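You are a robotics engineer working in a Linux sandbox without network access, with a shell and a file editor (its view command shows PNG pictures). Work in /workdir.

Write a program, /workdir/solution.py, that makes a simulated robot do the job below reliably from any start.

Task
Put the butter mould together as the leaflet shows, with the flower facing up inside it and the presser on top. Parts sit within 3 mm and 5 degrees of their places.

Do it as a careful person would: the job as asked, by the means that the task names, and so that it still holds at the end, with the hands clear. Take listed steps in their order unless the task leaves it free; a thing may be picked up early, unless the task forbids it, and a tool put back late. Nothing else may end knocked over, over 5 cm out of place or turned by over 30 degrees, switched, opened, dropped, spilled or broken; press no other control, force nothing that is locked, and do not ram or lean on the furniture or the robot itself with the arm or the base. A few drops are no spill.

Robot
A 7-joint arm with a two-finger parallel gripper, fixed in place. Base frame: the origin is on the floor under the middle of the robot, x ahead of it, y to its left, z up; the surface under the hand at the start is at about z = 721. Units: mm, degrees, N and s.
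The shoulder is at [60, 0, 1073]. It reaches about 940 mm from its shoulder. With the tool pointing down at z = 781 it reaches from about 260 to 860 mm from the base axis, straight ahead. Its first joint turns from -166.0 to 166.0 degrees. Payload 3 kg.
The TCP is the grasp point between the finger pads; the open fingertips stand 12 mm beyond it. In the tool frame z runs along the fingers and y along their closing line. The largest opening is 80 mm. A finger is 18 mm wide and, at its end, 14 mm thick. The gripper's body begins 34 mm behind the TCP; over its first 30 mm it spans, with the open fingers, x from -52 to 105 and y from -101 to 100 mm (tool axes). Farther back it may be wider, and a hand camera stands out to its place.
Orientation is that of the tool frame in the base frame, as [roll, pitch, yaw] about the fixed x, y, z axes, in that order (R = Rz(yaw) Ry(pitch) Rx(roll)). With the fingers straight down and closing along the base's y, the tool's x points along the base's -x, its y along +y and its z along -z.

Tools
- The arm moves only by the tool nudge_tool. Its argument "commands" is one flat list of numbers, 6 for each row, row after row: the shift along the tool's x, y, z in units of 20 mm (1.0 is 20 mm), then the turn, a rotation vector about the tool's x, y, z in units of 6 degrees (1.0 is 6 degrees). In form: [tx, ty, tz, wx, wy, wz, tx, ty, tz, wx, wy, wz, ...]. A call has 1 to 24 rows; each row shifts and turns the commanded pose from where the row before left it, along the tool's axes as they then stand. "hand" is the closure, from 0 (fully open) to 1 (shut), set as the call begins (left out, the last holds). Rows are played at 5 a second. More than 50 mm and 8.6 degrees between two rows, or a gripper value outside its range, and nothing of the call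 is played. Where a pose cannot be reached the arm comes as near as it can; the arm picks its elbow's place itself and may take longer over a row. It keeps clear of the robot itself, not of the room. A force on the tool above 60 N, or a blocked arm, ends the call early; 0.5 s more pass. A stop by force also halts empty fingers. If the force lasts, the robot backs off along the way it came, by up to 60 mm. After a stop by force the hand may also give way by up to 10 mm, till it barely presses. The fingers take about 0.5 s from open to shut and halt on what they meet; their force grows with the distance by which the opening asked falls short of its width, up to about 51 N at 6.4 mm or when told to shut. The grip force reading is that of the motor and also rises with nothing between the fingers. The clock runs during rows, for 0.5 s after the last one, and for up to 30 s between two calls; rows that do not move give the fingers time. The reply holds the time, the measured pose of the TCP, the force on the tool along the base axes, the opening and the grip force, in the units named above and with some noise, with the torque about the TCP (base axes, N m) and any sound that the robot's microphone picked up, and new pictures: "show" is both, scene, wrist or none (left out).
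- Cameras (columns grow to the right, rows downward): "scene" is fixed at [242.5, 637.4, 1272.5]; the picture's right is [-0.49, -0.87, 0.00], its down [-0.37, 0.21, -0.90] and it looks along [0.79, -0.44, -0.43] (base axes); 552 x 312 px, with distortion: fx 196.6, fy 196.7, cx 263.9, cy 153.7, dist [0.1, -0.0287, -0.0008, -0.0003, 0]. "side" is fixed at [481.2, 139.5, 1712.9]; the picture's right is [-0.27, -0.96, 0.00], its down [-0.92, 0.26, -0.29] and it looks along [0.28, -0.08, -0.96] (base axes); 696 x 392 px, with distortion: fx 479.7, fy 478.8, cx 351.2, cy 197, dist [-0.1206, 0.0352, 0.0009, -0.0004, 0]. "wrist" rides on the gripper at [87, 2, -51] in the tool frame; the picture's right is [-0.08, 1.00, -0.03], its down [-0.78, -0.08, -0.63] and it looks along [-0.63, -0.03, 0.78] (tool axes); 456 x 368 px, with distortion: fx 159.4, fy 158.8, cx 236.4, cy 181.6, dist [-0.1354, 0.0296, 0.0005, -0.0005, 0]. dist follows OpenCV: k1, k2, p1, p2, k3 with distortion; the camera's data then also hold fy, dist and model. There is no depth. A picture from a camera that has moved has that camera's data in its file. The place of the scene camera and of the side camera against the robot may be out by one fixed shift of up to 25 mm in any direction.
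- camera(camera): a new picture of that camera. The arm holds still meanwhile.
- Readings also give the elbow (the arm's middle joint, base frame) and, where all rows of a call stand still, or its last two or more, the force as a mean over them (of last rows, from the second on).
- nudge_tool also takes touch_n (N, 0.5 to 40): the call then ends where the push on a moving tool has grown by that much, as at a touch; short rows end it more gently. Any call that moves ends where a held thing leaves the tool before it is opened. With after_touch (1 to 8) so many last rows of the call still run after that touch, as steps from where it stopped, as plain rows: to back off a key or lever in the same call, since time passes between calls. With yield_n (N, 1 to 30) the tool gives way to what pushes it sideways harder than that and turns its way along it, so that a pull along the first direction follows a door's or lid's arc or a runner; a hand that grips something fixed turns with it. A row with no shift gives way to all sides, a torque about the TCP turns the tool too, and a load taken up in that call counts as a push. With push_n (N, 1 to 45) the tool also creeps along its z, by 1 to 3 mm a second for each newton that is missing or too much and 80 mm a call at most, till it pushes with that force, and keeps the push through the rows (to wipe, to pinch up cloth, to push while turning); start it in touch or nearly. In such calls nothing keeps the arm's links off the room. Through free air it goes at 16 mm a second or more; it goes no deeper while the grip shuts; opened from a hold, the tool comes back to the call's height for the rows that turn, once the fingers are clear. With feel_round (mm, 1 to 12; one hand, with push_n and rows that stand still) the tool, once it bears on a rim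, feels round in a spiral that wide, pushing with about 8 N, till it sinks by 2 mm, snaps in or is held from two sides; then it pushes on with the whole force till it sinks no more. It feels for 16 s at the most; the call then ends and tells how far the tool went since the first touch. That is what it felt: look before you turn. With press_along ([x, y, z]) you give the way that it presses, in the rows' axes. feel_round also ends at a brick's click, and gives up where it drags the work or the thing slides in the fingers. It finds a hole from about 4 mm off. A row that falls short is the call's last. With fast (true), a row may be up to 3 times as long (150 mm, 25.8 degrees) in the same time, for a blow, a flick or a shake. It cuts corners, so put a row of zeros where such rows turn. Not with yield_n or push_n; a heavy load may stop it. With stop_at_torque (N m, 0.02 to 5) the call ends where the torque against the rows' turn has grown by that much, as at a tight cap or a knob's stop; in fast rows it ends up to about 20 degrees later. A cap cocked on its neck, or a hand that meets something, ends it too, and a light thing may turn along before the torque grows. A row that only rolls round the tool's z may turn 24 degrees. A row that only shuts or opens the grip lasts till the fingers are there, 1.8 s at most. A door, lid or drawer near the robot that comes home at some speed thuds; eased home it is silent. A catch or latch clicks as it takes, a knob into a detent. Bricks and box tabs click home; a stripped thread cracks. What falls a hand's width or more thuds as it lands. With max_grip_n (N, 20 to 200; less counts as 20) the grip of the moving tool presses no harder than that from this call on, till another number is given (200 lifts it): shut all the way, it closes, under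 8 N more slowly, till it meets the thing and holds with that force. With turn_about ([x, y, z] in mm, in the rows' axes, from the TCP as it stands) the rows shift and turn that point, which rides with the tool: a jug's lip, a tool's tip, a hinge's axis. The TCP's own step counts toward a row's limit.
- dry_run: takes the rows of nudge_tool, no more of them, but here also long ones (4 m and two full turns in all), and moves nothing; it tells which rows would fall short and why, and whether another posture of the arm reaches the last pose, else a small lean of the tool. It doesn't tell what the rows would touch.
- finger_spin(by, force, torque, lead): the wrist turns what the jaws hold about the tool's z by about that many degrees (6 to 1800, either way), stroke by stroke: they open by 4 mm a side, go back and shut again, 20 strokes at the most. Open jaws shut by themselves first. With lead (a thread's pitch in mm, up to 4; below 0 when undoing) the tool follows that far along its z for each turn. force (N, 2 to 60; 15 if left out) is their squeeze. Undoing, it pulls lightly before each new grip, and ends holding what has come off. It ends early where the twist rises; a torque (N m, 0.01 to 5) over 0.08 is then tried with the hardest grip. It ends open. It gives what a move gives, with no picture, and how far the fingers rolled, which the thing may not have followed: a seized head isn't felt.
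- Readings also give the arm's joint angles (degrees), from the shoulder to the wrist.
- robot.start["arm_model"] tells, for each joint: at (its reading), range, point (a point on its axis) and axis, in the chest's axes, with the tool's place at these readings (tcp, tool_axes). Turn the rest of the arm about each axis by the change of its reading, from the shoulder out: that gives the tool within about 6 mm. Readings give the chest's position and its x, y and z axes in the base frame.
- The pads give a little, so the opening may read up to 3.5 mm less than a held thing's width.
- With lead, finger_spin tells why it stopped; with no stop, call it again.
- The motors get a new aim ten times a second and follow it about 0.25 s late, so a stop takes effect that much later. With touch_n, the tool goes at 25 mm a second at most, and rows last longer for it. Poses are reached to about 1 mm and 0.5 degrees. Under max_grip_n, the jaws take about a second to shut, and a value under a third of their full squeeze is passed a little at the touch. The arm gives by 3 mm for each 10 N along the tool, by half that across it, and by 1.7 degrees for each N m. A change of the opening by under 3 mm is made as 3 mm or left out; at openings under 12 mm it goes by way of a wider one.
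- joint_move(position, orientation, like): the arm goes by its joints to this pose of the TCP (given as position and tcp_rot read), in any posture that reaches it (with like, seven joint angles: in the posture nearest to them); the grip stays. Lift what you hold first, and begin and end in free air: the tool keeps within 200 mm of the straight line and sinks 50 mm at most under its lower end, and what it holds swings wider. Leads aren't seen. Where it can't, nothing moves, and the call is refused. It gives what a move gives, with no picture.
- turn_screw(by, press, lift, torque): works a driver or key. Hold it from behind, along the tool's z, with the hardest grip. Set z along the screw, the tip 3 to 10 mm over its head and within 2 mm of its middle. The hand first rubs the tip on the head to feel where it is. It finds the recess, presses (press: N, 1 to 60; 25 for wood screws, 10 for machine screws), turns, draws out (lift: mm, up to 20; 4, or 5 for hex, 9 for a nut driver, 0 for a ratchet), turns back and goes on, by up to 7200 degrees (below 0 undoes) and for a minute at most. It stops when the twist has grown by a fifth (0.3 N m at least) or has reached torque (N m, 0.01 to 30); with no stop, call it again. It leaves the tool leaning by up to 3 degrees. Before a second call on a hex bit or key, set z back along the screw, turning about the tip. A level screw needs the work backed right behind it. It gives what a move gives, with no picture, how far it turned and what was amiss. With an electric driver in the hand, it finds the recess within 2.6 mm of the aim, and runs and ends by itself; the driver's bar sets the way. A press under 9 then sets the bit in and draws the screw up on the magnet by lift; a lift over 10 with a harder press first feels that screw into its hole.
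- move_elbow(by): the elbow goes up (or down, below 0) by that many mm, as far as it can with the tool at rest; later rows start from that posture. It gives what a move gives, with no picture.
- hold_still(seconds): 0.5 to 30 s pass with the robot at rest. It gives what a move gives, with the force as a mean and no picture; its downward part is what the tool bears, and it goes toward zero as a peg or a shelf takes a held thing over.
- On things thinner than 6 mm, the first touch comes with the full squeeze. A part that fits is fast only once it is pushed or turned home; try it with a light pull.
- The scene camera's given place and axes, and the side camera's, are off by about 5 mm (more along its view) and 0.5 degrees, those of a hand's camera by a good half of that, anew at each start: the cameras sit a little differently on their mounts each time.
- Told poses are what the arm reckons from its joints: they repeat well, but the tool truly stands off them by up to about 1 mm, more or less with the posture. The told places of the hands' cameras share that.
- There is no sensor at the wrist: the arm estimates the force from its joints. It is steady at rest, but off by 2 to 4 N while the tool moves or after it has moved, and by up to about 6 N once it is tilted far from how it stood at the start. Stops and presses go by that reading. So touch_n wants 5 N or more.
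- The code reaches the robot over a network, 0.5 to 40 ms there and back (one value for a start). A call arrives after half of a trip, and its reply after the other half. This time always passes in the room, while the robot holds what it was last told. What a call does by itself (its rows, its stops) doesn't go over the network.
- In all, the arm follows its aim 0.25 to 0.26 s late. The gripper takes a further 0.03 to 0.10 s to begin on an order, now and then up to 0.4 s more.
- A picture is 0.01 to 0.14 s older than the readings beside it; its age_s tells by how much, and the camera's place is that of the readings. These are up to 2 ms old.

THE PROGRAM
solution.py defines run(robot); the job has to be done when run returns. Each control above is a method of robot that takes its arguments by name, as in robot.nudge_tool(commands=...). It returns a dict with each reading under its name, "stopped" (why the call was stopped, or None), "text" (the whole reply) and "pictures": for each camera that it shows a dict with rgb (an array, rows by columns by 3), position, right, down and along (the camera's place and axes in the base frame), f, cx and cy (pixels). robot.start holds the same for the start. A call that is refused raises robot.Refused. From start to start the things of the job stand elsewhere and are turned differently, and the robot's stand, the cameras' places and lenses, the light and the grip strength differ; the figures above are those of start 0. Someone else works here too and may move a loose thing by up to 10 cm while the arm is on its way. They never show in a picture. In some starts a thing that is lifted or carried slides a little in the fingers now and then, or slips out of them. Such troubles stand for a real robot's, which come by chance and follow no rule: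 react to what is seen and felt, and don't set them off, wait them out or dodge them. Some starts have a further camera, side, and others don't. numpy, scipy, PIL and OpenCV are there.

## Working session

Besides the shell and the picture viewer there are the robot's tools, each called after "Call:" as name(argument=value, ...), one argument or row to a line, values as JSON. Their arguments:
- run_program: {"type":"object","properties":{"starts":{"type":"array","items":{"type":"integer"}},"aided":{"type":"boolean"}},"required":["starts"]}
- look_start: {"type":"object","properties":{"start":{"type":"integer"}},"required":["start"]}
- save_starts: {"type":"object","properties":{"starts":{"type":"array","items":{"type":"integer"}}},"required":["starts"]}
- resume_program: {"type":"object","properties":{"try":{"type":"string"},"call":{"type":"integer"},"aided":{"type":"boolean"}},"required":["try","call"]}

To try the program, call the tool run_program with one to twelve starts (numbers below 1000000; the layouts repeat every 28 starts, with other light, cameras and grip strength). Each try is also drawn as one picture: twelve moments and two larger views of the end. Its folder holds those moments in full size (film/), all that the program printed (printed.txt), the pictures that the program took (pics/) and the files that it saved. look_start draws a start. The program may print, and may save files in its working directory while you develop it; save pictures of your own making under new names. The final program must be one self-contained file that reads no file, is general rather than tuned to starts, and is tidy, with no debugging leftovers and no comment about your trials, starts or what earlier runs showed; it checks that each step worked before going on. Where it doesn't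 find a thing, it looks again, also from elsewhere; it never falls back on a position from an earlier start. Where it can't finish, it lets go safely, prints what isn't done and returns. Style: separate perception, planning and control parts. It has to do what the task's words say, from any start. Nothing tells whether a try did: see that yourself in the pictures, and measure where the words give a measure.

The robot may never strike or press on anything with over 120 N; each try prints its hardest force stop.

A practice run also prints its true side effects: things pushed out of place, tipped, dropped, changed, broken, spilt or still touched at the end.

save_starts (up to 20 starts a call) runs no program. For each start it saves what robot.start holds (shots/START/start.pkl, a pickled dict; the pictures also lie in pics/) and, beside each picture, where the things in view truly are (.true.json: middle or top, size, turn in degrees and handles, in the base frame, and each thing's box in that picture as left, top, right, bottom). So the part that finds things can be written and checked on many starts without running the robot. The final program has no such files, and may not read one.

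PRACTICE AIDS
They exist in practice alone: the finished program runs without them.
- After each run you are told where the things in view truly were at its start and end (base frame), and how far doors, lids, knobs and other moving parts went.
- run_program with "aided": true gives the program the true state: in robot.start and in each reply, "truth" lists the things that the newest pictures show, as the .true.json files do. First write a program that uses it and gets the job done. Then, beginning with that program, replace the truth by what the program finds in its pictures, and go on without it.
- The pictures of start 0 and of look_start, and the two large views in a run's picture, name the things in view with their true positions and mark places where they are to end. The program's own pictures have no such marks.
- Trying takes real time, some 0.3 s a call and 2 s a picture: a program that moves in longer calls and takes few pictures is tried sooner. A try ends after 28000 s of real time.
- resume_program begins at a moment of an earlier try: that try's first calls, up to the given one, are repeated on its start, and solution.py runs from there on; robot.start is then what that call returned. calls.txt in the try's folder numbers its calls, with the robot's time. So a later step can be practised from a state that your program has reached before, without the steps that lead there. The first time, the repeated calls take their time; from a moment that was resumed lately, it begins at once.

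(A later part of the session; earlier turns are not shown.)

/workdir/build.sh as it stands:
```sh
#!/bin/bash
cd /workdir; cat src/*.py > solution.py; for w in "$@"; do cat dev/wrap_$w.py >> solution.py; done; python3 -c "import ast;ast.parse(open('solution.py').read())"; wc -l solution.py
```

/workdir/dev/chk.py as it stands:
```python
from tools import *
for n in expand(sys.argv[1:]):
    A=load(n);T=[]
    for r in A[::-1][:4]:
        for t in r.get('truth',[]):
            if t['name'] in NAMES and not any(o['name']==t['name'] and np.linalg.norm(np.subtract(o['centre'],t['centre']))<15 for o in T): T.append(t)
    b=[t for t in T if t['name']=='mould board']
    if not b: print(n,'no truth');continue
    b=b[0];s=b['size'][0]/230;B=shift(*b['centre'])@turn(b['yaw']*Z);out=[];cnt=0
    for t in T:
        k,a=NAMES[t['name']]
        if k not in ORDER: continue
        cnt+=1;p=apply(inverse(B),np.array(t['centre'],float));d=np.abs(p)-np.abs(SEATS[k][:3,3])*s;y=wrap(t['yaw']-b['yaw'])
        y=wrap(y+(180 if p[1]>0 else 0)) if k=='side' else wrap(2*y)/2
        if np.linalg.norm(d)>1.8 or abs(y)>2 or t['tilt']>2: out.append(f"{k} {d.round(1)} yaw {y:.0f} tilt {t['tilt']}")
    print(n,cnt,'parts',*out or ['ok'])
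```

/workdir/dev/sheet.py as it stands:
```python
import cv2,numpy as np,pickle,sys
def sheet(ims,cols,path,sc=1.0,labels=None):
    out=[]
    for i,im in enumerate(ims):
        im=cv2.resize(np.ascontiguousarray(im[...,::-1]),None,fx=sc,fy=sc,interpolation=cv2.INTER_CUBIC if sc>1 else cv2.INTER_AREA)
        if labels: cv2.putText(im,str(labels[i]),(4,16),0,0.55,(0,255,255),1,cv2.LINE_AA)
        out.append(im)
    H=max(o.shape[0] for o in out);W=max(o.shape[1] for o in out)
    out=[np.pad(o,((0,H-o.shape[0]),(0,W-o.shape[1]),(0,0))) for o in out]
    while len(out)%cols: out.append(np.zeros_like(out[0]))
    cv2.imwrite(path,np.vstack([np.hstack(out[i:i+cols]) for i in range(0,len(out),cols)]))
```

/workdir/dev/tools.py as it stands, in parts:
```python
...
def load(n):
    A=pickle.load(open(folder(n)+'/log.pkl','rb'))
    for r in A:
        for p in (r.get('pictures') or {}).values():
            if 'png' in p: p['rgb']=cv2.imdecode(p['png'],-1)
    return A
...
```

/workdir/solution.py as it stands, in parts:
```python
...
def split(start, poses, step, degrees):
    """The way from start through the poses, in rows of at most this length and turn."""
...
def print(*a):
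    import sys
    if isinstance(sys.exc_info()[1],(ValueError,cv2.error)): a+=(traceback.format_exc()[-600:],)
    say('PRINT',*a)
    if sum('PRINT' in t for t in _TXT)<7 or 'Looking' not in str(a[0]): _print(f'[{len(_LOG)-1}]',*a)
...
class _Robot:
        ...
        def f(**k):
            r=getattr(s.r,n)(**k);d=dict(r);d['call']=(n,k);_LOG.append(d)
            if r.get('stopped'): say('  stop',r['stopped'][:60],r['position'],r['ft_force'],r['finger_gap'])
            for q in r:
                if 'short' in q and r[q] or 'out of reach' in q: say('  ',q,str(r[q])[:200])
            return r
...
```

Call:
run_program(
  starts=[123,125,126,127],
  aided=true,
)

```text
start 123: the program ran to its end; ended at 591 s after 265 calls; force stops 0; side effects: none; picture: runs/023_start123/film.png
truly, at the start (base frame, mm): mould board middle [570.0, 167.0, 732.0], turned 116.0 degrees; mould side middle [673.0, 385.0, 759.0], turned 173.0 degrees; mould end middle [681.0, -17.0, 754.0], turned 121.0 degrees; mould yoke middle [734.0, 271.0, 742.0], turned 137.0 degrees; mould side middle [680.0, 443.0, 759.0], turned -7.0 degrees; mould end middle [712.0, -67.0, 754.0], turned 121.0 degrees; mould yoke middle [559.0, -102.0, 742.0], turned 47.0 degrees; flower plate middle [829.0, 255.0, 729.0], turned -105.0 degrees; butter presser middle [771.0, 73.0, 761.0], turned -35.0 degrees; short drying stand middle [696.0, -42.0, 730.0], turned -59.0 degrees
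truly, at the end (base frame, mm): mould board middle [573.0, 163.0, 732.0], turned 116.0 degrees; mould side middle [600.0, 177.0, 765.0], turned 116.0 degrees; mould end middle [550.0, 212.0, 770.0], turned 116.0 degrees; mould yoke middle [606.0, 98.0, 790.0], turned 116.0 degrees; mould side middle [546.0, 151.0, 765.0], turned -64.0 degrees; mould end middle [597.0, 116.0, 770.0], turned 116.0 degrees; mould yoke middle [542.0, 229.0, 790.0], turned 116.0 degrees; flower plate middle [574.0, 164.0, 750.0], turned -64.0 degrees; butter presser middle [573.0, 164.0, 798.0], turned -64.0 degrees; short drying stand middle [694.0, -39.0, 730.0], turned -59.0 degrees; long drying stand middle [677.0, 414.0, 730.0], turned -7.0 degrees; butter mould leaflet middle [986.0, 173.0, 858.0], turned -88.0 degrees
[110] Looking again: the end doesn't go in.
[115] UNSEATED plate [ 7.5  0.4 -0.  -0.  -0.   0.8]
calls 266 cpu 79

start 125: the program ran to its end; ended at 679 s after 295 calls; force stops 0; side effects: none; picture: runs/023_start125/film.png
truly, at the start (base frame, mm): mould board middle [585.0, 44.0, 722.0], turned 16.0 degrees; mould side middle [726.0, 190.0, 749.0], turned 173.0 degrees; mould end middle [778.0, -21.0, 744.0], turned -100.0 degrees; mould yoke middle [500.0, -186.0, 731.0], turned -91.0 degrees; mould side middle [733.0, 248.0, 749.0], turned -7.0 degrees; mould end middle [789.0, 35.0, 744.0], turned -100.0 degrees; mould yoke middle [589.0, -262.0, 731.0], turned 168.0 degrees; flower plate middle [779.0, -281.0, 719.0], turned -108.0 degrees; butter presser middle [699.0, -214.0, 751.0], turned -115.0 degrees; long drying stand middle [729.0, 219.0, 720.0], turned -7.0 degrees
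truly, at the end (base frame, mm): mould board middle [575.0, 40.0, 722.0], turned 18.0 degrees; mould side middle [584.0, 12.0, 754.0], turned 17.0 degrees; mould end middle [525.0, 24.0, 759.0], turned 17.0 degrees; mould yoke middle [644.0, 62.0, 779.0], turned -162.0 degrees; mould side middle [566.0, 69.0, 754.0], turned -162.0 degrees; mould end middle [625.0, 56.0, 759.0], turned 17.0 degrees; mould yoke middle [507.0, 19.0, 779.0], turned -162.0 degrees; flower plate middle [575.0, 40.0, 740.0], turned 17.0 degrees; butter presser middle [576.0, 40.0, 787.0], turned -162.0 degrees; short drying stand middle [785.0, 6.0, 720.0], turned 82.0 degrees; long drying stand middle [729.0, 215.0, 720.0], turned -6.0 degrees; butter mould leaflet middle [1012.0, 41.0, 847.0], turned -93.0 degrees
[105] Looking again: the end doesn't go in.
[110] UNSEATED plate [ 4.  -1.2  0.  -0.   0.   0.2]
[224] Looking again: the yoke has slipped out of the fingers.
calls 296 cpu 88

start 126: the program ran to its end; ended at 780 s after 323 calls; force stops 0; side effects: none; picture: runs/023_start126/film.png
truly, at the start (base frame, mm): mould board middle [603.0, 117.0, 725.0], turned 134.0 degrees; mould side middle [599.0, 355.0, 751.0], turned 178.0 degrees; mould end middle [818.0, -45.0, 746.0], turned 124.0 degrees; mould yoke middle [758.0, -196.0, 734.0], turned -27.0 degrees; mould side middle [601.0, 410.0, 751.0], turned -2.0 degrees; mould end middle [849.0, -92.0, 746.0], turned 124.0 degrees; mould yoke middle [513.0, -64.0, 734.0], turned 40.0 degrees; flower plate middle [830.0, 241.0, 722.0], turned -126.0 degrees; butter presser middle [777.0, 59.0, 753.0], turned 92.0 degrees; long drying stand middle [600.0, 383.0, 723.0], turned -2.0 degrees
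truly, at the end (base frame, mm): mould board middle [599.0, 121.0, 725.0], turned 134.0 degrees; mould side middle [579.0, 101.0, 756.0], turned -46.0 degrees; mould end middle [635.0, 84.0, 761.0], turned 134.0 degrees; mould yoke middle [552.0, 171.0, 781.0], turned -46.0 degrees; mould side middle [620.0, 141.0, 756.0], turned 134.0 degrees; mould end middle [564.0, 158.0, 762.0], turned 134.0 degrees; mould yoke middle [648.0, 72.0, 781.0], turned 134.0 degrees; flower plate middle [599.0, 122.0, 743.0], turned -46.0 degrees; butter presser middle [600.0, 120.0, 788.0], turned -46.0 degrees; long drying stand middle [600.0, 383.0, 723.0], turned -2.0 degrees; short drying stand middle [833.0, -66.0, 723.0], turned -55.0 degrees; butter mould leaflet middle [1026.0, 90.0, 838.0], turned -81.0 degrees
[13] Looking again: the plate is not where it was.
[116] Looking again: the end doesn't go in.
[121] UNSEATED plate [ 4.7 -1.4  0.3  0.   0.   0.2]
[220] Looking again: the end has slipped out of the fingers.
[238] Looking again: the end is not where it was.
[251] Looking again: the short stand is not where it was.
calls 324 cpu 107

start 127: the program ran to its end; ended at 322 s after 133 calls; force stops 0; side effects: none; picture: runs/023_start127/film.png
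truly, at the start (base frame, mm): mould board middle [619.0, 149.0, 726.0], turned 164.0 degrees; mould side middle [607.0, 325.0, 753.0], turned 177.0 degrees; mould end middle [772.0, -2.0, 748.0], turned 92.0 degrees; mould yoke middle [687.0, -39.0, 735.0], turned 168.0 degrees; mould side middle [609.0, 383.0, 753.0], turned -3.0 degrees; mould end middle [774.0, -61.0, 748.0], turned 92.0 degrees; mould yoke middle [578.0, -18.0, 735.0], turned 109.0 degrees; flower plate middle [791.0, 359.0, 723.0], turned -96.0 degrees; butter presser middle [793.0, 148.0, 755.0], turned -120.0 degrees; long drying stand middle [608.0, 354.0, 724.0], turned -3.0 degrees
truly, at the end (base frame, mm): mould board middle [614.0, 151.0, 726.0], turned 163.0 degrees; mould side middle [623.0, 180.0, 759.0], turned 163.0 degrees; mould end middle [666.0, 136.0, 764.0], turned 163.0 degrees; mould yoke middle [684.0, 131.0, 784.0], turned 163.0 degrees; mould side middle [606.0, 122.0, 759.0], turned -17.0 degrees; mould end middle [563.0, 167.0, 764.0], turned 163.0 degrees; mould yoke middle [544.0, 173.0, 784.0], turned 163.0 degrees; flower plate middle [614.0, 152.0, 744.0], turned -17.0 degrees; butter presser middle [614.0, 151.0, 792.0], turned 163.0 degrees; short drying stand middle [773.0, -30.0, 724.0], turned -88.0 degrees; long drying stand middle [608.0, 353.0, 724.0], turned -3.0 degrees; butter mould leaflet middle [996.0, 82.0, 843.0], turned -93.0 degrees
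calls 134 cpu 53
```

```bash
cd /workdir/dev && python3 chk.py 023; cd ..; grep -h "can_seat.*False" runs/023_*/say.txt; grep -h can_seat runs/023_*/say.txt | awk '{print $NF}' | sort -n | tail -1
cat > dev/end.py <<'EOF'
# stdin: lines "start|bx by bz yaw|side|end|yoke|side|end|yoke|plate|presser"
import sys,numpy as np
for l in sys.stdin:
    if not l.strip(): continue
    n,*f=l.split('|');f=[np.array(x.split(),float) for x in f];b=f[0];a=np.radians(b[3]);R=np.array([[np.cos(a),np.sin(a),0],[-np.sin(a),np.cos(a),0],[0,0,1]])
    K=['side','end','yoke']*2+['plate','presser'];S=dict(side=(0,31,34),end=(55,0,39),yoke=(75,0,60),plate=(0,0,19),presser=(0,0,68))
    P=[R@(x[:3]-b[:3]) for x in f[1:]];N=np.array([S[k] for k in K],float);s=(np.abs(P)*N).sum()/(N*N).sum()
    d=np.linalg.norm(np.abs(P)-N*s,axis=1);w=lambda y:(y+180)%360-180
    y=[w(x[3]-b[3]+(180 if p[1]>0 else 0)) if k=='side' else w(2*(x[3]-b[3]))/2 for x,p,k in zip(f[1:],P,K)]
    print(n,'size %.3f'%s,'worst %.1f mm (%s)'%(d.max(),K[d.argmax()]),'yaw',np.abs(y).max())
EOF
./build.sh; tail -5 solution.py; ls runs/018_start100
```

```text
23.123 8 parts ok
23.125 8 parts ok
23.126 8 parts end [-0.   0.5  0.9] yaw 0 tilt 90
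23.127 8 parts ok
[123] can_seat plate False 0.41
[135] can_seat plate False 0.43
[147] can_seat plate False 0.42
[118] can_seat plate False 0.38
[130] can_seat plate False 0.33
[143] can_seat plate False 0.37
[128] can_seat plate False 0.44
[140] can_seat plate False 0.43
[152] can_seat plate False 0.44
1.01
1882 solution.py
        print("Not done:", ", ".join(self.scene.to_do()) or "the last check")


def run(robot):
    Job(robot).assemble()
calls.txt
film
film.png
pics
printed.txt
solution.py
```

Call:
run_program(
  starts=[200,201,202,203,204,205,206,207,208,209,210,211],
)

```text
start 200: the program ran to its end; ended at 282 s after 113 calls; force stops 0; side effects: none; picture: runs/024_start200/film.png
truly, at the start (base frame, mm): mould board middle [715.0, 89.0, 722.0], turned -68.0 degrees; mould side middle [649.0, 287.0, 748.0], turned -156.0 degrees; mould end middle [811.0, -78.0, 743.0], turned 95.0 degrees; mould yoke middle [841.0, 246.0, 731.0], turned -108.0 degrees; mould side middle [626.0, 338.0, 748.0], turned 24.0 degrees; mould end middle [815.0, -134.0, 743.0], turned 95.0 degrees; mould yoke middle [543.0, 77.0, 731.0], turned -27.0 degrees; flower plate middle [862.0, 88.0, 719.0], turned 7.0 degrees; butter presser middle [594.0, -184.0, 749.0], turned -60.0 degrees; short drying stand middle [813.0, -106.0, 720.0], turned -85.0 degrees
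truly, at the end (base frame, mm): mould board middle [716.0, 89.0, 722.0], turned -68.0 degrees; mould side middle [743.0, 100.0, 753.0], turned 112.0 degrees; mould end middle [697.0, 136.0, 758.0], turned 112.0 degrees; mould yoke middle [743.0, 24.0, 777.0], turned 112.0 degrees; mould side middle [689.0, 78.0, 753.0], turned -68.0 degrees; mould end middle [736.0, 42.0, 758.0], turned 112.0 degrees; mould yoke middle [690.0, 154.0, 777.0], turned -68.0 degrees; flower plate middle [716.0, 88.0, 739.0], turned 113.0 degrees; butter presser middle [716.0, 89.0, 785.0], turned 112.0 degrees; short drying stand middle [813.0, -104.0, 720.0], turned -85.0 degrees; butter mould leaflet middle [1032.0, 143.0, 854.0], turned -86.0 degrees; long drying stand middle [637.0, 313.0, 720.0], turned 25.0 degrees; stoneware butter crock middle [1040.0, -241.0, 775.0], turned -43.0 degrees

start 201: the program ran to its end; ended at 445 s after 164 calls; force stops 0; side effects: none; picture: runs/024_start201/film.png
truly, at the start (base frame, mm): mould board middle [559.0, -49.0, 724.0], turned 166.0 degrees; mould side middle [581.0, 167.0, 750.0], turned 180.0 degrees; mould end middle [752.0, -163.0, 746.0], turned 78.0 degrees; mould yoke middle [773.0, 43.0, 733.0], turned -81.0 degrees; mould side middle [581.0, 224.0, 750.0], turned 0.0 degrees; mould end middle [739.0, -219.0, 746.0], turned 78.0 degrees; mould yoke middle [823.0, -173.0, 733.0], turned 8.0 degrees; flower plate middle [778.0, 303.0, 721.0], turned -156.0 degrees; butter presser middle [730.0, -350.0, 752.0], turned -139.0 degrees
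truly, at the end (base frame, mm): mould board middle [559.0, -49.0, 724.0], turned 166.0 degrees; mould side middle [566.0, -20.0, 756.0], turned 166.0 degrees; mould end middle [610.0, -62.0, 761.0], turned 166.0 degrees; mould yoke middle [628.0, -67.0, 781.0], turned -14.0 degrees; mould side middle [551.0, -78.0, 756.0], turned -14.0 degrees; mould end middle [508.0, -36.0, 761.0], turned 166.0 degrees; mould yoke middle [489.0, -31.0, 781.0], turned -15.0 degrees; flower plate middle [559.0, -49.0, 742.0], turned -14.0 degrees; butter presser middle [558.0, -50.0, 789.0], turned -15.0 degrees; short drying stand middle [745.0, -191.0, 722.0], turned -102.0 degrees; long drying stand middle [581.0, 195.0, 722.0], turned -1.0 degrees; butter mould leaflet middle [985.0, -53.0, 838.0], turned -90.0 degrees; stoneware butter crock middle [671.0, -536.0, 763.0], turned -86.0 degrees
Looking again: the side has slipped out of the fingers.

start 202: the program ran to its end; ended at 355 s after 135 calls; force stops 0; side effects: none; picture: runs/024_start202/film.png
truly, at the start (base frame, mm): mould board middle [555.0, 349.0, 740.0], turned -158.0 degrees; mould side middle [609.0, 541.0, 767.0], turned -137.0 degrees; mould end middle [816.0, 214.0, 762.0], turned 69.0 degrees; mould yoke middle [589.0, 222.0, 749.0], turned -92.0 degrees; mould side middle [569.0, 584.0, 767.0], turned 43.0 degrees; mould end middle [796.0, 159.0, 762.0], turned 69.0 degrees; mould yoke middle [530.0, 156.0, 749.0], turned 84.0 degrees; flower plate middle [827.0, 426.0, 737.0], turned -108.0 degrees; butter presser middle [753.0, 326.0, 769.0], turned 86.0 degrees; stoneware butter crock middle [658.0, -140.0, 776.0], turned -115.0 degrees
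truly, at the end (base frame, mm): mould board middle [555.0, 349.0, 740.0], turned -157.0 degrees; mould side middle [567.0, 321.0, 773.0], turned 23.0 degrees; mould end middle [505.0, 329.0, 778.0], turned 23.0 degrees; mould yoke middle [488.0, 321.0, 799.0], turned 23.0 degrees; mould side middle [543.0, 377.0, 773.0], turned -157.0 degrees; mould end middle [605.0, 370.0, 778.0], turned 23.0 degrees; mould yoke middle [623.0, 378.0, 799.0], turned 23.0 degrees; flower plate middle [556.0, 349.0, 758.0], turned 22.0 degrees; butter presser middle [556.0, 349.0, 806.0], turned -157.0 degrees; short drying stand middle [806.0, 187.0, 738.0], turned -111.0 degrees; long drying stand middle [589.0, 563.0, 738.0], turned 43.0 degrees; butter mould leaflet middle [999.0, 282.0, 856.0], turned -97.0 degrees
Looking again: the yoke doesn't seem to sit right.

start 203: the program ran to its end; ended at 287 s after 116 calls; force stops 0; side effects: none; picture: runs/024_start203/film.png
truly, at the start (base frame, mm): mould board middle [502.0, 413.0, 734.0], turned -31.0 degrees; mould side middle [419.0, 661.0, 760.0], turned -111.0 degrees; mould end middle [749.0, 447.0, 755.0], turned 115.0 degrees; mould yoke middle [661.0, 171.0, 743.0], turned 153.0 degrees; mould side middle [367.0, 681.0, 760.0], turned 69.0 degrees; mould end middle [773.0, 397.0, 755.0], turned 116.0 degrees; mould yoke middle [464.0, 204.0, 743.0], turned -154.0 degrees; flower plate middle [548.0, 594.0, 731.0], turned -57.0 degrees; butter presser middle [654.0, 511.0, 761.0], turned 55.0 degrees
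truly, at the end (base frame, mm): mould board middle [502.0, 412.0, 734.0], turned -31.0 degrees; mould side middle [486.0, 388.0, 765.0], turned -32.0 degrees; mould end middle [458.0, 439.0, 770.0], turned -32.0 degrees; mould yoke middle [442.0, 449.0, 789.0], turned 148.0 degrees; mould side middle [517.0, 437.0, 765.0], turned 148.0 degrees; mould end middle [545.0, 386.0, 770.0], turned -32.0 degrees; mould yoke middle [561.0, 376.0, 789.0], turned 148.0 degrees; flower plate middle [501.0, 412.0, 751.0], turned -31.0 degrees; butter presser middle [502.0, 413.0, 797.0], turned 148.0 degrees; short drying stand middle [761.0, 422.0, 732.0], turned -65.0 degrees; long drying stand middle [393.0, 671.0, 732.0], turned 69.0 degrees; butter mould leaflet middle [751.0, 705.0, 867.0], turned -52.0 degrees

start 204: the program ran to its end; ended at 316 s after 124 calls; force stops 0; side effects: none; picture: runs/024_start204/film.png
truly, at the start (base frame, mm): mould board middle [474.0, 382.0, 739.0], turned -80.0 degrees; mould side middle [471.0, 626.0, 767.0], turned -138.0 degrees; mould end middle [731.0, 360.0, 762.0], turned 152.0 degrees; mould yoke middle [791.0, 154.0, 749.0], turned -49.0 degrees; mould side middle [432.0, 669.0, 767.0], turned 42.0 degrees; mould end middle [782.0, 332.0, 762.0], turned 152.0 degrees; mould yoke middle [717.0, 201.0, 749.0], turned 110.0 degrees; flower plate middle [627.0, 591.0, 736.0], turned 65.0 degrees; butter presser middle [763.0, 519.0, 769.0], turned 91.0 degrees
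truly, at the end (base frame, mm): mould board middle [474.0, 382.0, 739.0], turned -80.0 degrees; mould side middle [504.0, 388.0, 772.0], turned 100.0 degrees; mould end middle [464.0, 435.0, 777.0], turned -80.0 degrees; mould yoke middle [487.0, 310.0, 798.0], turned -80.0 degrees; mould side middle [444.0, 377.0, 772.0], turned -80.0 degrees; mould end middle [483.0, 329.0, 777.0], turned -80.0 degrees; mould yoke middle [461.0, 455.0, 798.0], turned -80.0 degrees; flower plate middle [474.0, 382.0, 758.0], turned 100.0 degrees; butter presser middle [473.0, 382.0, 806.0], turned -80.0 degrees; long drying stand middle [451.0, 647.0, 737.0], turned 42.0 degrees; short drying stand middle [756.0, 346.0, 737.0], turned -28.0 degrees

start 205: the program ran to its end; ended at 296 s after 116 calls; force stops 0; side effects: none; picture: runs/024_start205/film.png
truly, at the start (base frame, mm): mould board middle [497.0, 539.0, 738.0], turned 2.0 degrees; mould side middle [400.0, 661.0, 766.0], turned -147.0 degrees; mould end middle [685.0, 494.0, 761.0], turned 115.0 degrees; mould yoke middle [570.0, 325.0, 748.0], turned 173.0 degrees; mould side middle [367.0, 711.0, 766.0], turned 33.0 degrees; mould end middle [710.0, 440.0, 761.0], turned 115.0 degrees; mould yoke middle [799.0, 305.0, 748.0], turned 61.0 degrees; flower plate middle [224.0, 751.0, 735.0], turned -20.0 degrees; butter presser middle [576.0, 208.0, 768.0], turned 40.0 degrees
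truly, at the end (base frame, mm): mould board middle [497.0, 539.0, 738.0], turned 2.0 degrees; mould side middle [498.0, 508.0, 772.0], turned 2.0 degrees; mould end middle [441.0, 537.0, 777.0], turned 2.0 degrees; mould yoke middle [422.0, 536.0, 798.0], turned -178.0 degrees; mould side middle [495.0, 569.0, 772.0], turned -178.0 degrees; mould end middle [551.0, 541.0, 777.0], turned 2.0 degrees; mould yoke middle [571.0, 542.0, 798.0], turned -178.0 degrees; flower plate middle [497.0, 538.0, 757.0], turned -178.0 degrees; butter presser middle [496.0, 538.0, 806.0], turned 2.0 degrees; short drying stand middle [698.0, 468.0, 736.0], turned -65.0 degrees; long drying stand middle [383.0, 687.0, 736.0], turned 33.0 degrees; butter mould leaflet middle [718.0, 809.0, 857.0], turned -49.0 degrees

start 206: the program ran to its end; ended at 289 s after 117 calls; force stops 0; side effects: none; picture: runs/024_start206/film.png
truly, at the start (base frame, mm): mould board middle [570.0, 112.0, 733.0], turned -170.0 degrees; mould side middle [617.0, 307.0, 760.0], turned -177.0 degrees; mould end middle [754.0, -37.0, 755.0], turned 114.0 degrees; mould yoke middle [587.0, -53.0, 742.0], turned -174.0 degrees; mould side middle [614.0, 365.0, 760.0], turned 3.0 degrees; mould end middle [777.0, -90.0, 755.0], turned 114.0 degrees; mould yoke middle [836.0, 34.0, 742.0], turned -167.0 degrees; flower plate middle [756.0, 180.0, 730.0], turned -135.0 degrees; butter presser middle [755.0, 77.0, 762.0], turned -178.0 degrees; short drying stand middle [765.0, -64.0, 731.0], turned -66.0 degrees
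truly, at the end (base frame, mm): mould board middle [571.0, 112.0, 733.0], turned -169.0 degrees; mould side middle [565.0, 141.0, 765.0], turned -169.0 degrees; mould end middle [623.0, 122.0, 770.0], turned -169.0 degrees; mould yoke middle [642.0, 125.0, 790.0], turned -169.0 degrees; mould side middle [576.0, 82.0, 765.0], turned 11.0 degrees; mould end middle [519.0, 102.0, 770.0], turned -169.0 degrees; mould yoke middle [500.0, 98.0, 790.0], turned -169.0 degrees; flower plate middle [572.0, 112.0, 751.0], turned -169.0 degrees; butter presser middle [571.0, 111.0, 798.0], turned 11.0 degrees; short drying stand middle [765.0, -64.0, 731.0], turned -66.0 degrees; long drying stand middle [615.0, 334.0, 731.0], turned 3.0 degrees; butter mould leaflet middle [969.0, 181.0, 845.0], turned -90.0 degrees

start 207: the program ran to its end; ended at 285 s after 115 calls; force stops 0; side effects: none; picture: runs/024_start207/film.png
truly, at the start (base frame, mm): mould board middle [570.0, 167.0, 732.0], turned 116.0 degrees; mould side middle [673.0, 385.0, 759.0], turned 173.0 degrees; mould end middle [681.0, -17.0, 754.0], turned 121.0 degrees; mould yoke middle [734.0, 270.0, 742.0], turned 137.0 degrees; mould side middle [680.0, 443.0, 759.0], turned -7.0 degrees; mould end middle [712.0, -67.0, 754.0], turned 121.0 degrees; mould yoke middle [559.0, -102.0, 742.0], turned 47.0 degrees; flower plate middle [829.0, 254.0, 729.0], turned -105.0 degrees; butter presser middle [771.0, 72.0, 761.0], turned -35.0 degrees; long drying stand middle [677.0, 414.0, 730.0], turned -7.0 degrees
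truly, at the end (base frame, mm): mould board middle [571.0, 167.0, 732.0], turned 116.0 degrees; mould side middle [598.0, 180.0, 765.0], turned 116.0 degrees; mould end middle [594.0, 119.0, 770.0], turned 116.0 degrees; mould yoke middle [540.0, 233.0, 790.0], turned -64.0 degrees; mould side middle [544.0, 154.0, 765.0], turned -64.0 degrees; mould end middle [547.0, 215.0, 770.0], turned 116.0 degrees; mould yoke middle [602.0, 101.0, 790.0], turned 116.0 degrees; flower plate middle [571.0, 167.0, 750.0], turned -64.0 degrees; butter presser middle [570.0, 167.0, 798.0], turned -64.0 degrees; short drying stand middle [696.0, -42.0, 730.0], turned -59.0 degrees; long drying stand middle [677.0, 414.0, 730.0], turned -7.0 degrees; butter mould leaflet middle [986.0, 172.0, 858.0], turned -88.0 degrees

start 208: the program ran to its end; ended at 340 s after 139 calls; force stops 0; side effects: none; picture: runs/024_start208/film.png
truly, at the start (base frame, mm): mould board middle [646.0, 24.0, 737.0], turned -131.0 degrees; mould side middle [658.0, 195.0, 763.0], turned 170.0 degrees; mould end middle [826.0, -118.0, 758.0], turned 117.0 degrees; mould yoke middle [866.0, -285.0, 746.0], turned 0.0 degrees; mould side middle [668.0, 251.0, 763.0], turned -10.0 degrees; mould end middle [852.0, -168.0, 758.0], turned 117.0 degrees; mould yoke middle [562.0, -248.0, 746.0], turned 31.0 degrees; flower plate middle [886.0, 135.0, 734.0], turned -62.0 degrees; butter presser middle [809.0, 46.0, 765.0], turned 48.0 degrees
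truly, at the end (base frame, mm): mould board middle [644.0, 24.0, 737.0], turned -131.0 degrees; mould side middle [666.0, 5.0, 769.0], turned 49.0 degrees; mould end middle [678.0, 63.0, 773.0], turned -131.0 degrees; mould yoke middle [598.0, -30.0, 793.0], turned 49.0 degrees; mould side middle [622.0, 43.0, 769.0], turned -131.0 degrees; mould end middle [609.0, -16.0, 773.0], turned -131.0 degrees; mould yoke middle [690.0, 77.0, 793.0], turned -131.0 degrees; flower plate middle [644.0, 24.0, 755.0], turned -131.0 degrees; butter presser middle [644.0, 25.0, 801.0], turned 49.0 degrees; long drying stand middle [663.0, 223.0, 735.0], turned -10.0 degrees; short drying stand middle [837.0, -141.0, 735.0], turned -63.0 degrees; butter mould leaflet middle [1101.0, 83.0, 870.0], turned -88.0 degrees

start 209: the program ran to its end; ended at 927 s after 322 calls; force stops 0; side effects: none; picture: runs/024_start209/film.png
truly, at the start (base frame, mm): mould board middle [585.0, 44.0, 722.0], turned 16.0 degrees; mould side middle [726.0, 190.0, 749.0], turned 173.0 degrees; mould end middle [778.0, -21.0, 744.0], turned -100.0 degrees; mould yoke middle [500.0, -186.0, 731.0], turned -91.0 degrees; mould side middle [733.0, 248.0, 749.0], turned -7.0 degrees; mould end middle [789.0, 35.0, 744.0], turned -100.0 degrees; mould yoke middle [589.0, -262.0, 731.0], turned 168.0 degrees; flower plate middle [779.0, -281.0, 719.0], turned -108.0 degrees; butter presser middle [699.0, -214.0, 751.0], turned -115.0 degrees; long drying stand middle [729.0, 219.0, 720.0], turned -7.0 degrees; short drying stand middle [784.0, 7.0, 720.0], turned 80.0 degrees; stoneware butter crock middle [728.0, 539.0, 782.0], turned -95.0 degrees
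truly, at the end (base frame, mm): mould board middle [564.0, 33.0, 722.0], turned 173.0 degrees; mould side middle [561.0, 4.0, 754.0], turned -7.0 degrees; mould end middle [443.0, 325.0, 716.0], turned -20.0 degrees; mould yoke middle [500.0, -186.0, 731.0], turned -91.0 degrees; mould side middle [568.0, 63.0, 754.0], turned 173.0 degrees; mould end middle [807.0, 36.0, 744.0], turned -96.0 degrees; mould yoke middle [589.0, -262.0, 731.0], turned 168.0 degrees; flower plate middle [566.0, 33.0, 740.0], turned -7.0 degrees; butter presser middle [770.0, -174.0, 751.0], turned -118.0 degrees; long drying stand middle [730.0, 220.0, 720.0], turned -7.0 degrees; stoneware butter crock middle [728.0, 539.0, 782.0], turned -95.0 degrees
Looking again: the board is not where it was.
Looking again: the end doesn't go in.
Looking again: the arm didn't get there (out of reach).
Looking again: the long stand is not where it was.
Looking again: the board isn't in sight.
Looking again: the board isn't in sight.
Looking again: the board isn't in sight.
Looking again: the arm didn't get there (out of reach).
Looking again: the arm didn't get there (out of reach).
Looking again: the arm didn't get there (out of reach).
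Looking again: the arm didn't get there (out of reach).
Looking again: the end is not where it was.
Looking again: the end has slipped out of the fingers.
Not done: end, end, yoke, yoke, presser

start 210: the program ran to its end; ended at 404 s after 161 calls; force stops 0; side effects: none; picture: runs/024_start210/film.png
truly, at the start (base frame, mm): mould board middle [603.0, 117.0, 725.0], turned 134.0 degrees; mould side middle [599.0, 355.0, 751.0], turned 178.0 degrees; mould end middle [818.0, -45.0, 746.0], turned 124.0 degrees; mould yoke middle [758.0, -196.0, 734.0], turned -27.0 degrees; mould side middle [601.0, 411.0, 751.0], turned -2.0 degrees; mould end middle [849.0, -91.0, 746.0], turned 124.0 degrees; mould yoke middle [513.0, -64.0, 734.0], turned 40.0 degrees; flower plate middle [830.0, 241.0, 722.0], turned -126.0 degrees; butter presser middle [777.0, 59.0, 753.0], turned 92.0 degrees; long drying stand middle [600.0, 383.0, 723.0], turned -2.0 degrees; stoneware butter crock middle [654.0, 651.0, 778.0], turned -117.0 degrees
truly, at the end (base frame, mm): mould board middle [602.0, 115.0, 725.0], turned 134.0 degrees; mould side middle [622.0, 135.0, 756.0], turned 134.0 degrees; mould end middle [637.0, 78.0, 761.0], turned 134.0 degrees; mould yoke middle [553.0, 166.0, 781.0], turned -47.0 degrees; mould side middle [581.0, 96.0, 756.0], turned -46.0 degrees; mould end middle [566.0, 153.0, 761.0], turned -46.0 degrees; mould yoke middle [649.0, 65.0, 781.0], turned 134.0 degrees; flower plate middle [601.0, 115.0, 743.0], turned -47.0 degrees; butter presser middle [601.0, 117.0, 788.0], turned 133.0 degrees; long drying stand middle [601.0, 378.0, 723.0], turned -3.0 degrees; short drying stand middle [833.0, -68.0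, 723.0], turned -56.0 degrees; butter mould leaflet middle [1016.0, 89.0, 838.0], turned -83.0 degrees
Looking again: the side has slipped out of the fingers.
Looking again: the presser has slipped out of the fingers.

start 211: the program ran to its end; ended at 580 s after 208 calls; force stops 0; side effects: none; picture: runs/024_start211/film.png
truly, at the start (base frame, mm): mould board middle [619.0, 149.0, 726.0], turned 164.0 degrees; mould side middle [607.0, 325.0, 753.0], turned 177.0 degrees; mould end middle [772.0, -2.0, 748.0], turned 92.0 degrees; mould yoke middle [687.0, -38.0, 735.0], turned 168.0 degrees; mould side middle [609.0, 384.0, 753.0], turned -3.0 degrees; mould end middle [774.0, -60.0, 748.0], turned 92.0 degrees; mould yoke middle [578.0, -18.0, 735.0], turned 109.0 degrees; flower plate middle [791.0, 359.0, 723.0], turned -96.0 degrees; butter presser middle [793.0, 149.0, 755.0], turned -120.0 degrees; short drying stand middle [773.0, -31.0, 724.0], turned -88.0 degrees; stoneware butter crock middle [683.0, -348.0, 765.0], turned -35.0 degrees
truly, at the end (base frame, mm): mould board middle [619.0, 150.0, 726.0], turned 164.0 degrees; mould side middle [627.0, 179.0, 759.0], turned 164.0 degrees; mould end middle [670.0, 136.0, 764.0], turned 164.0 degrees; mould yoke middle [689.0, 129.0, 784.0], turned -16.0 degrees; mould side middle [610.0, 121.0, 759.0], turned -16.0 degrees; mould end middle [567.0, 166.0, 764.0], turned 164.0 degrees; mould yoke middle [548.0, 171.0, 784.0], turned 164.0 degrees; flower plate middle [619.0, 150.0, 744.0], turned -16.0 degrees; butter presser middle [618.0, 149.0, 792.0], turned 164.0 degrees; short drying stand middle [773.0, -31.0, 724.0], turned -88.0 degrees; long drying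 stand middle [608.0, 354.0, 724.0], turned -3.0 degrees; butter mould leaflet middle [996.0, 82.0, 843.0], turned -93.0 degrees; stoneware butter crock middle [683.0, -348.0, 765.0], turned -35.0 degrees; stoneware butter crock middle [955.0, -224.0, 785.0], turned -139.0 degrees
Looking again: the end has slipped out of the fingers.
Looking again: the yoke has slipped out of the fingers.
Looking again: the yoke has slipped out of the fingers.
Looking again: the yoke has slipped out of the fingers.
```

View /workdir/runs/024_start209/film.png

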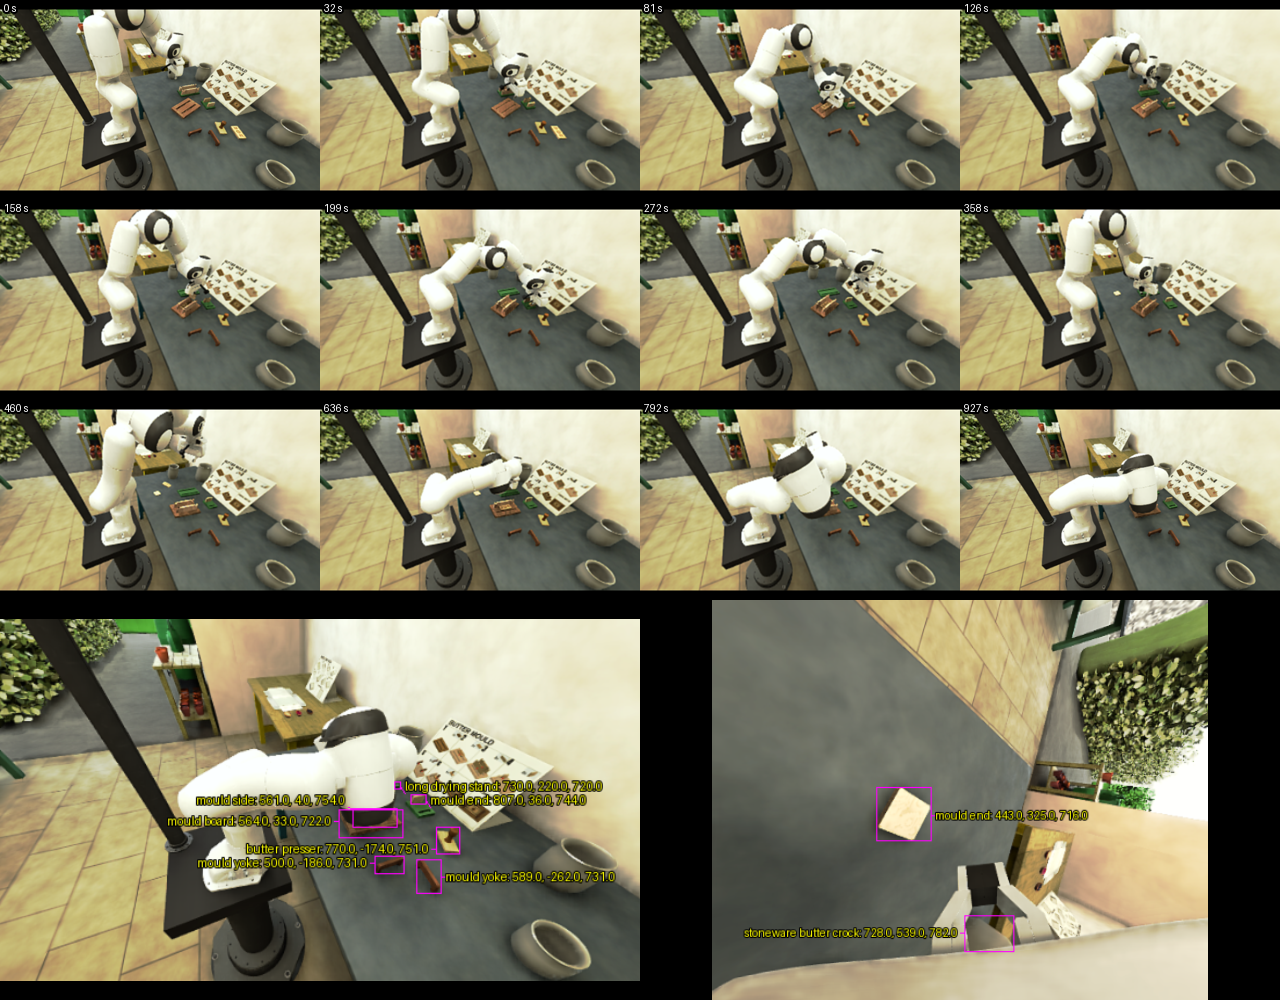

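```bash
cd /workdir; sed -n 1,5p runs/024_start209/calls.txt | cut -c1-260; ls runs/024_start209/pics | grep -c png; cat dev/raw.py; cat dev/tools.py; cat dev/b.sh dev/s.sh
```

```text
1 0.9 s nudge_tool
2 4.2 s nudge_tool
3 7.2 s nudge_tool
4 10.2 s nudge_tool
5 16.4 s nudge_tool
188
from tools import *
n=sys.argv[1];a,b,st=map(int,sys.argv[2:5]);w=int(sys.argv[5]) if len(sys.argv)>5 else 250
F=[f for f in sorted(glob.glob(folder(n)+'/pics/*_wrist.png')) if a<=int(f.split('/')[-1][:3])<=b][::st];ims=[]
for f in F:
    im=cv2.imread(f);im=cv2.resize(im,(w,int(w*im.shape[0]/im.shape[1])),interpolation=cv2.INTER_AREA);cv2.putText(im,f.split('/')[-1][:3],(3,15),0,0.5,(0,255,255),1);ims.append(im)
c=2000//w
while len(ims)%c: ims.append(ims[0]*0)
cv2.imwrite('/workdir/v/a.png',np.vstack([np.hstack(ims[i:i+c]) for i in range(0,len(ims),c)]))
import os
for _k in ('OMP_NUM_THREADS','OPENBLAS_NUM_THREADS'): os.environ[_k]='1'
import sys,glob,pickle,types,os,json
import numpy as np,cv2
sys.path.insert(0,'/workdir/dev');sys.path.insert(0,'/workdir')
from sheet import sheet
np.set_printoptions(precision=2,suppress=True,linewidth=200)
def source(): return ''.join(open(f).read() for f in sorted(glob.glob('/workdir/src/*.py')))
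open('/workdir/dev/S.py.%d'%os.getpid(),'w').write(source());os.replace('/workdir/dev/S.py.%d'%os.getpid(),'/workdir/dev/S.py')
sys.dont_write_bytecode=True
import S
from S import *
def agreement(*a):
    s,d=edges_seen(*a);return s/(d+2)
NAMES={'mould board':('board',0),'mould side':('side',0),'mould end':('end',90),'mould yoke':('yoke',90),'flower plate':('plate',0),'butter presser':('presser',0),'long drying stand':('long stand',0),'short drying stand':('short stand',90)}
def from_truth(tr):
    b=[t for t in tr if t['name']=='mould board'][0];s=b['size'][0]/230;z=b['foot_top_z'][0]
    out=[]
    for t in tr:
        if t['name'] in NAMES and 'stand' not in t['name']:
            k,a=NAMES[t['name']]
            out.append(Body(k,shift(*t['centre'][:2],z+SHAPES[k].high[2]*s+(6*s if k in('side','end') else 0))@turn((t['yaw']+a)*Z),s))
    for k,n in(('side','long stand'),('end','short stand')):
        p=[o for o in out if o.kind==k]
        if len(p)==2:
            T=p[0].pose.copy();T[:3,3]=(p[0].middle+p[1].middle)/2;T[2,3]=z+9*s;out.append(Body(n,T,s))
    return out
def folder(n):
    n=str(n);a,_,b=n.partition('.');return sorted(glob.glob(f'/workdir/runs/{int(a):03d}_start{b or "*"}'))[0]
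def runs(*ns): return [f'{int(n)}.{f.split("start")[1]}' for n in ns for f in sorted(glob.glob(f'/workdir/runs/{int(n):03d}_start*'),key=lambda f:int(f.split("start")[1]))]
def expand(a): return [x for n in a for x in ([n] if '.' in str(n) else runs(n))]
def load(n):
    A=pickle.load(open(folder(n)+'/log.pkl','rb'))
    for r in A:
        for p in (r.get('pictures') or {}).values():
            if 'png' in p: p['rgb']=cv2.imdecode(p['png'],-1)
    return A
def overlay(v,bodies,k=2,show=None,found=False):
    im=cv2.resize(np.clip(v.rgb,0,255).astype(np.uint8),None,fx=k,fy=k,interpolation=cv2.INTER_CUBIC)
    for b in (show or bodies):
        o=Outline(v,b,bodies)
        if not len(o.points): continue
        o.measure(2);ok=(np.abs(o.misses())<1.2)&(o.contrast>0.045)
        for p,g in zip(o.pixels(),ok):
            cv2.circle(im,tuple(int(round(x*16)) for x in (p+.5)*k-.5),12,(0,255,255) if g else (255,0,255),-1,cv2.LINE_AA,4)
    return im
def events(n): return pickle.load(open(folder(n)+'/ev.pkl','rb'))
def unsnap(sn):
    out=[]
    for k,p,s,h in sn:
        b=Body(k,p.copy(),s);b.held=h;out.append(b)
    return out
def restore(A,e,which='post'):
    lens=Lens(A[1]);lens.error=e['error'];lens.grey=e['grey']
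    return [View(A[i],lens) for i in e['views']],unsnap(e[which])

def true_things(A,upto=None):
    out=[]
    for r in A[:upto][::-1]:
        for t in r.get('truth',[]):
            k='leaflet' if t['name']=='butter mould leaflet' else NAMES.get(t['name'],[0])[0]
            if k and not any(o[0]==k and np.linalg.norm(o[1]-t['centre'])<20 for o in out) and sum(o[0]==k for o in out)<max(1,ORDER.count(k)): out.append((k,np.array(t['centre'],float),t))
    return out

def scene_of(A,e,which='state'):
    lens=Lens(A[1]);lens.error=e['error'];lens.grey=e['grey'];st=e[which];sc=Scene(lens)
    sc.bodies=unsnap(st['bodies']);sc.seated=[sc.bodies[i] for i in st['seated']];sc.lost=unsnap(st['lost']);sc.table.height=st['height']
    sh=sc.table.top.shape;sc.table.top=np.unpackbits(st['top']).reshape(sh);sc.table.clutter=np.unpackbits(st['clutter']).reshape(sh)
    return sc,[View(A[i],lens) for i in e['views']]
def six(T): return np.r_[T[:3,3],turn_of(T)]

def from_pic(n,i,lens,gap=80.):
    f=folder(n)+'/pics/%03d_wrist'%i;p=json.load(open(f+'.json'));p['rgb']=cv2.imread(f+'.png')[...,::-1]
    T=camera_pose(p)@inverse(lens.told)
    return View(dict(pictures={'wrist':p},position=T[:3,3],tcp_rot=Rotation.from_matrix(T[:3,:3]).as_euler('xyz',degrees=True),finger_gap=gap),lens)
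#!/bin/bash
/workdir/dev/s.sh $1 $2 $3 | grep -v "track board [14] 0.[6-9]\|track l\|track sh\|stop r [0-9]*: \[\|accept" | awk '!/track .* 4 0.[789]/ && !/track .* 1 0.[789]/ && !/search .*\] \[(0.9|1)/' | cut -c1-${4:-150}
#!/bin/bash
# s.sh run.start from to [pattern]
f=$(printf "/workdir/runs/%03d_start%s/say.txt" ${1%.*} ${1#*.})
awk -F'[][]' -v a=$2 -v b=$3 '$2>=a && $2<=b' $f | grep "${4:-.}" | sed 's/stop stopped in row/stop r/;s/the force on the tool changed by as much *a*//;s/\. / /g;s/\.\]/]/g;s/  */ /g;s/-0 /0 /g;s/ cpu.*//' | cut -c1-190
```

```bash
cd /workdir/dev; python3 raw.py 24.209 9 64 1 250; grep -v nudge ../runs/024_start209/calls.txt | tr '\n' ';' | cut -c1-1800; ls ../runs/024_start209/pics | head -12
```

```text
12 59.9 s dry_run;24 84.7 s dry_run;36 113.9 s dry_run;48 142.9 s dry_run;67 188.9 s dry_run;92 256.5 s dry_run;115 348.7 s dry_run;152 514.4 s move_elbow;153 515.9 s dry_run;166 543.7 s move_elbow;167 545.2 s dry_run;180 572.0 s move_elbow;181 572.8 s dry_run;193 596.5 s move_elbow;194 598.3 s dry_run;207 626.0 s move_elbow;208 627.8 s dry_run;220 652.0 s move_elbow;221 653.1 s dry_run;235 688.7 s dry_run;248 721.9 s dry_run;277 819.0 s move_elbow;278 820.2 s dry_run;297 877.6 s move_elbow;298 879.1 s dry_run;311 907.9 s move_elbow;312 909.5 s dry_run;313 909.6 s dry_run;314 909.6 s dry_run;315 909.6 s dry_run;
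000_scene.json
000_scene.png
000_side.json
000_side.png
000_wrist.json
000_wrist.png
001_wrist.json
001_wrist.png
002_wrist.json
002_wrist.png
003_wrist.json
003_wrist.png
```

View /workdir/v/a.png

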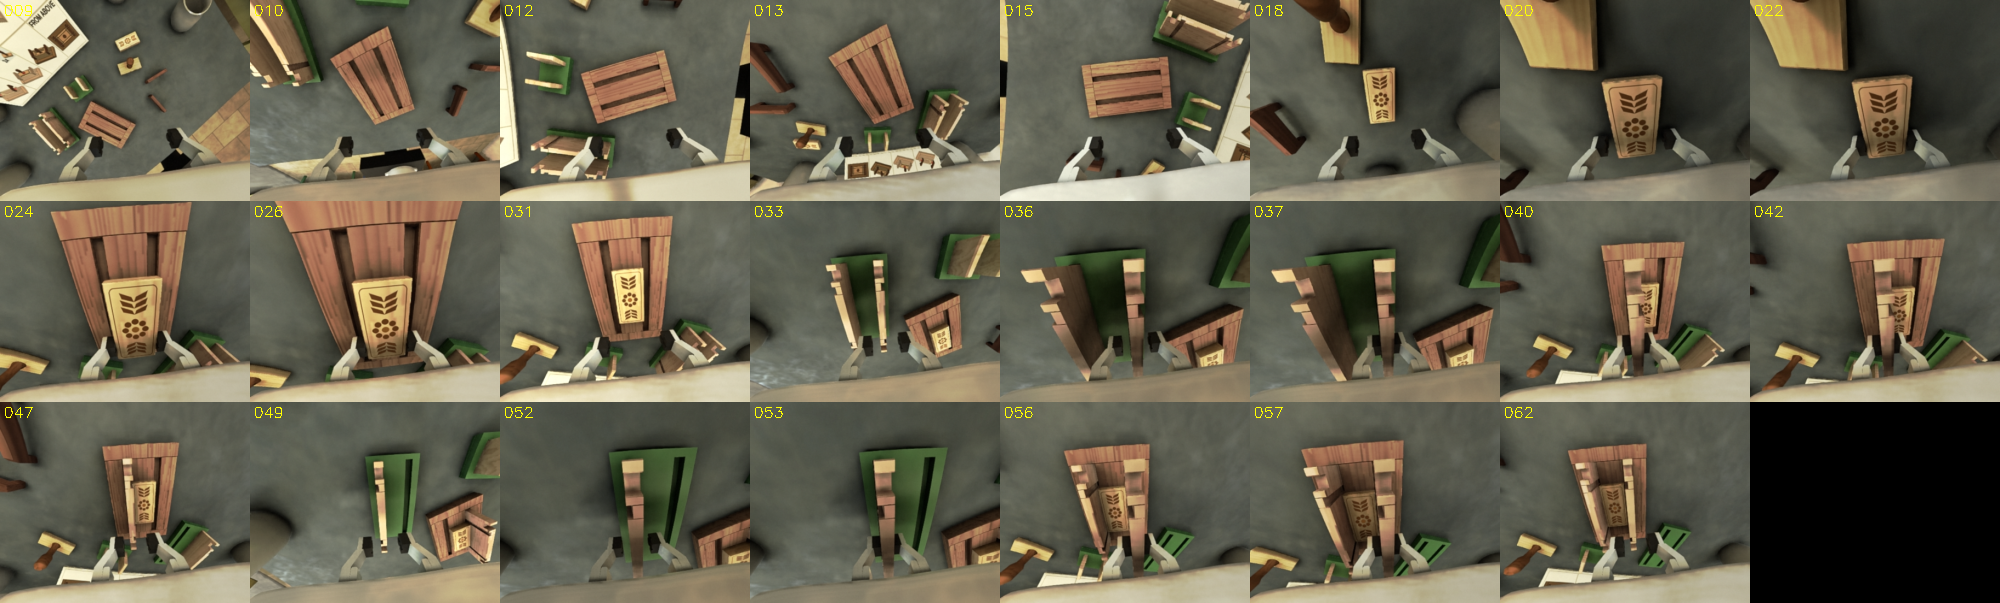

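```bash
cd /workdir/dev; python3 raw.py 24.209 63 150 1 250; python3 -c "
import json;print(json.load(open('../runs/024_start209/pics/062_wrist.json')))"
```

```text
{'position': [501.1, 46.2, 904.3], 'right': [-0.2049, 0.9761, 0.0715], 'down': [0.8888, 0.1549, 0.4315], 'along': [0.4101, 0.152, -0.8993], 'f': 163.4, 'cx': 235.6, 'cy': 188.3, 'fy': 162.8, 'dist': [-0.085, 0.0217, -0.002, 0.0001, 0], 'model': 'radial', 'age_s': 0.022}
```

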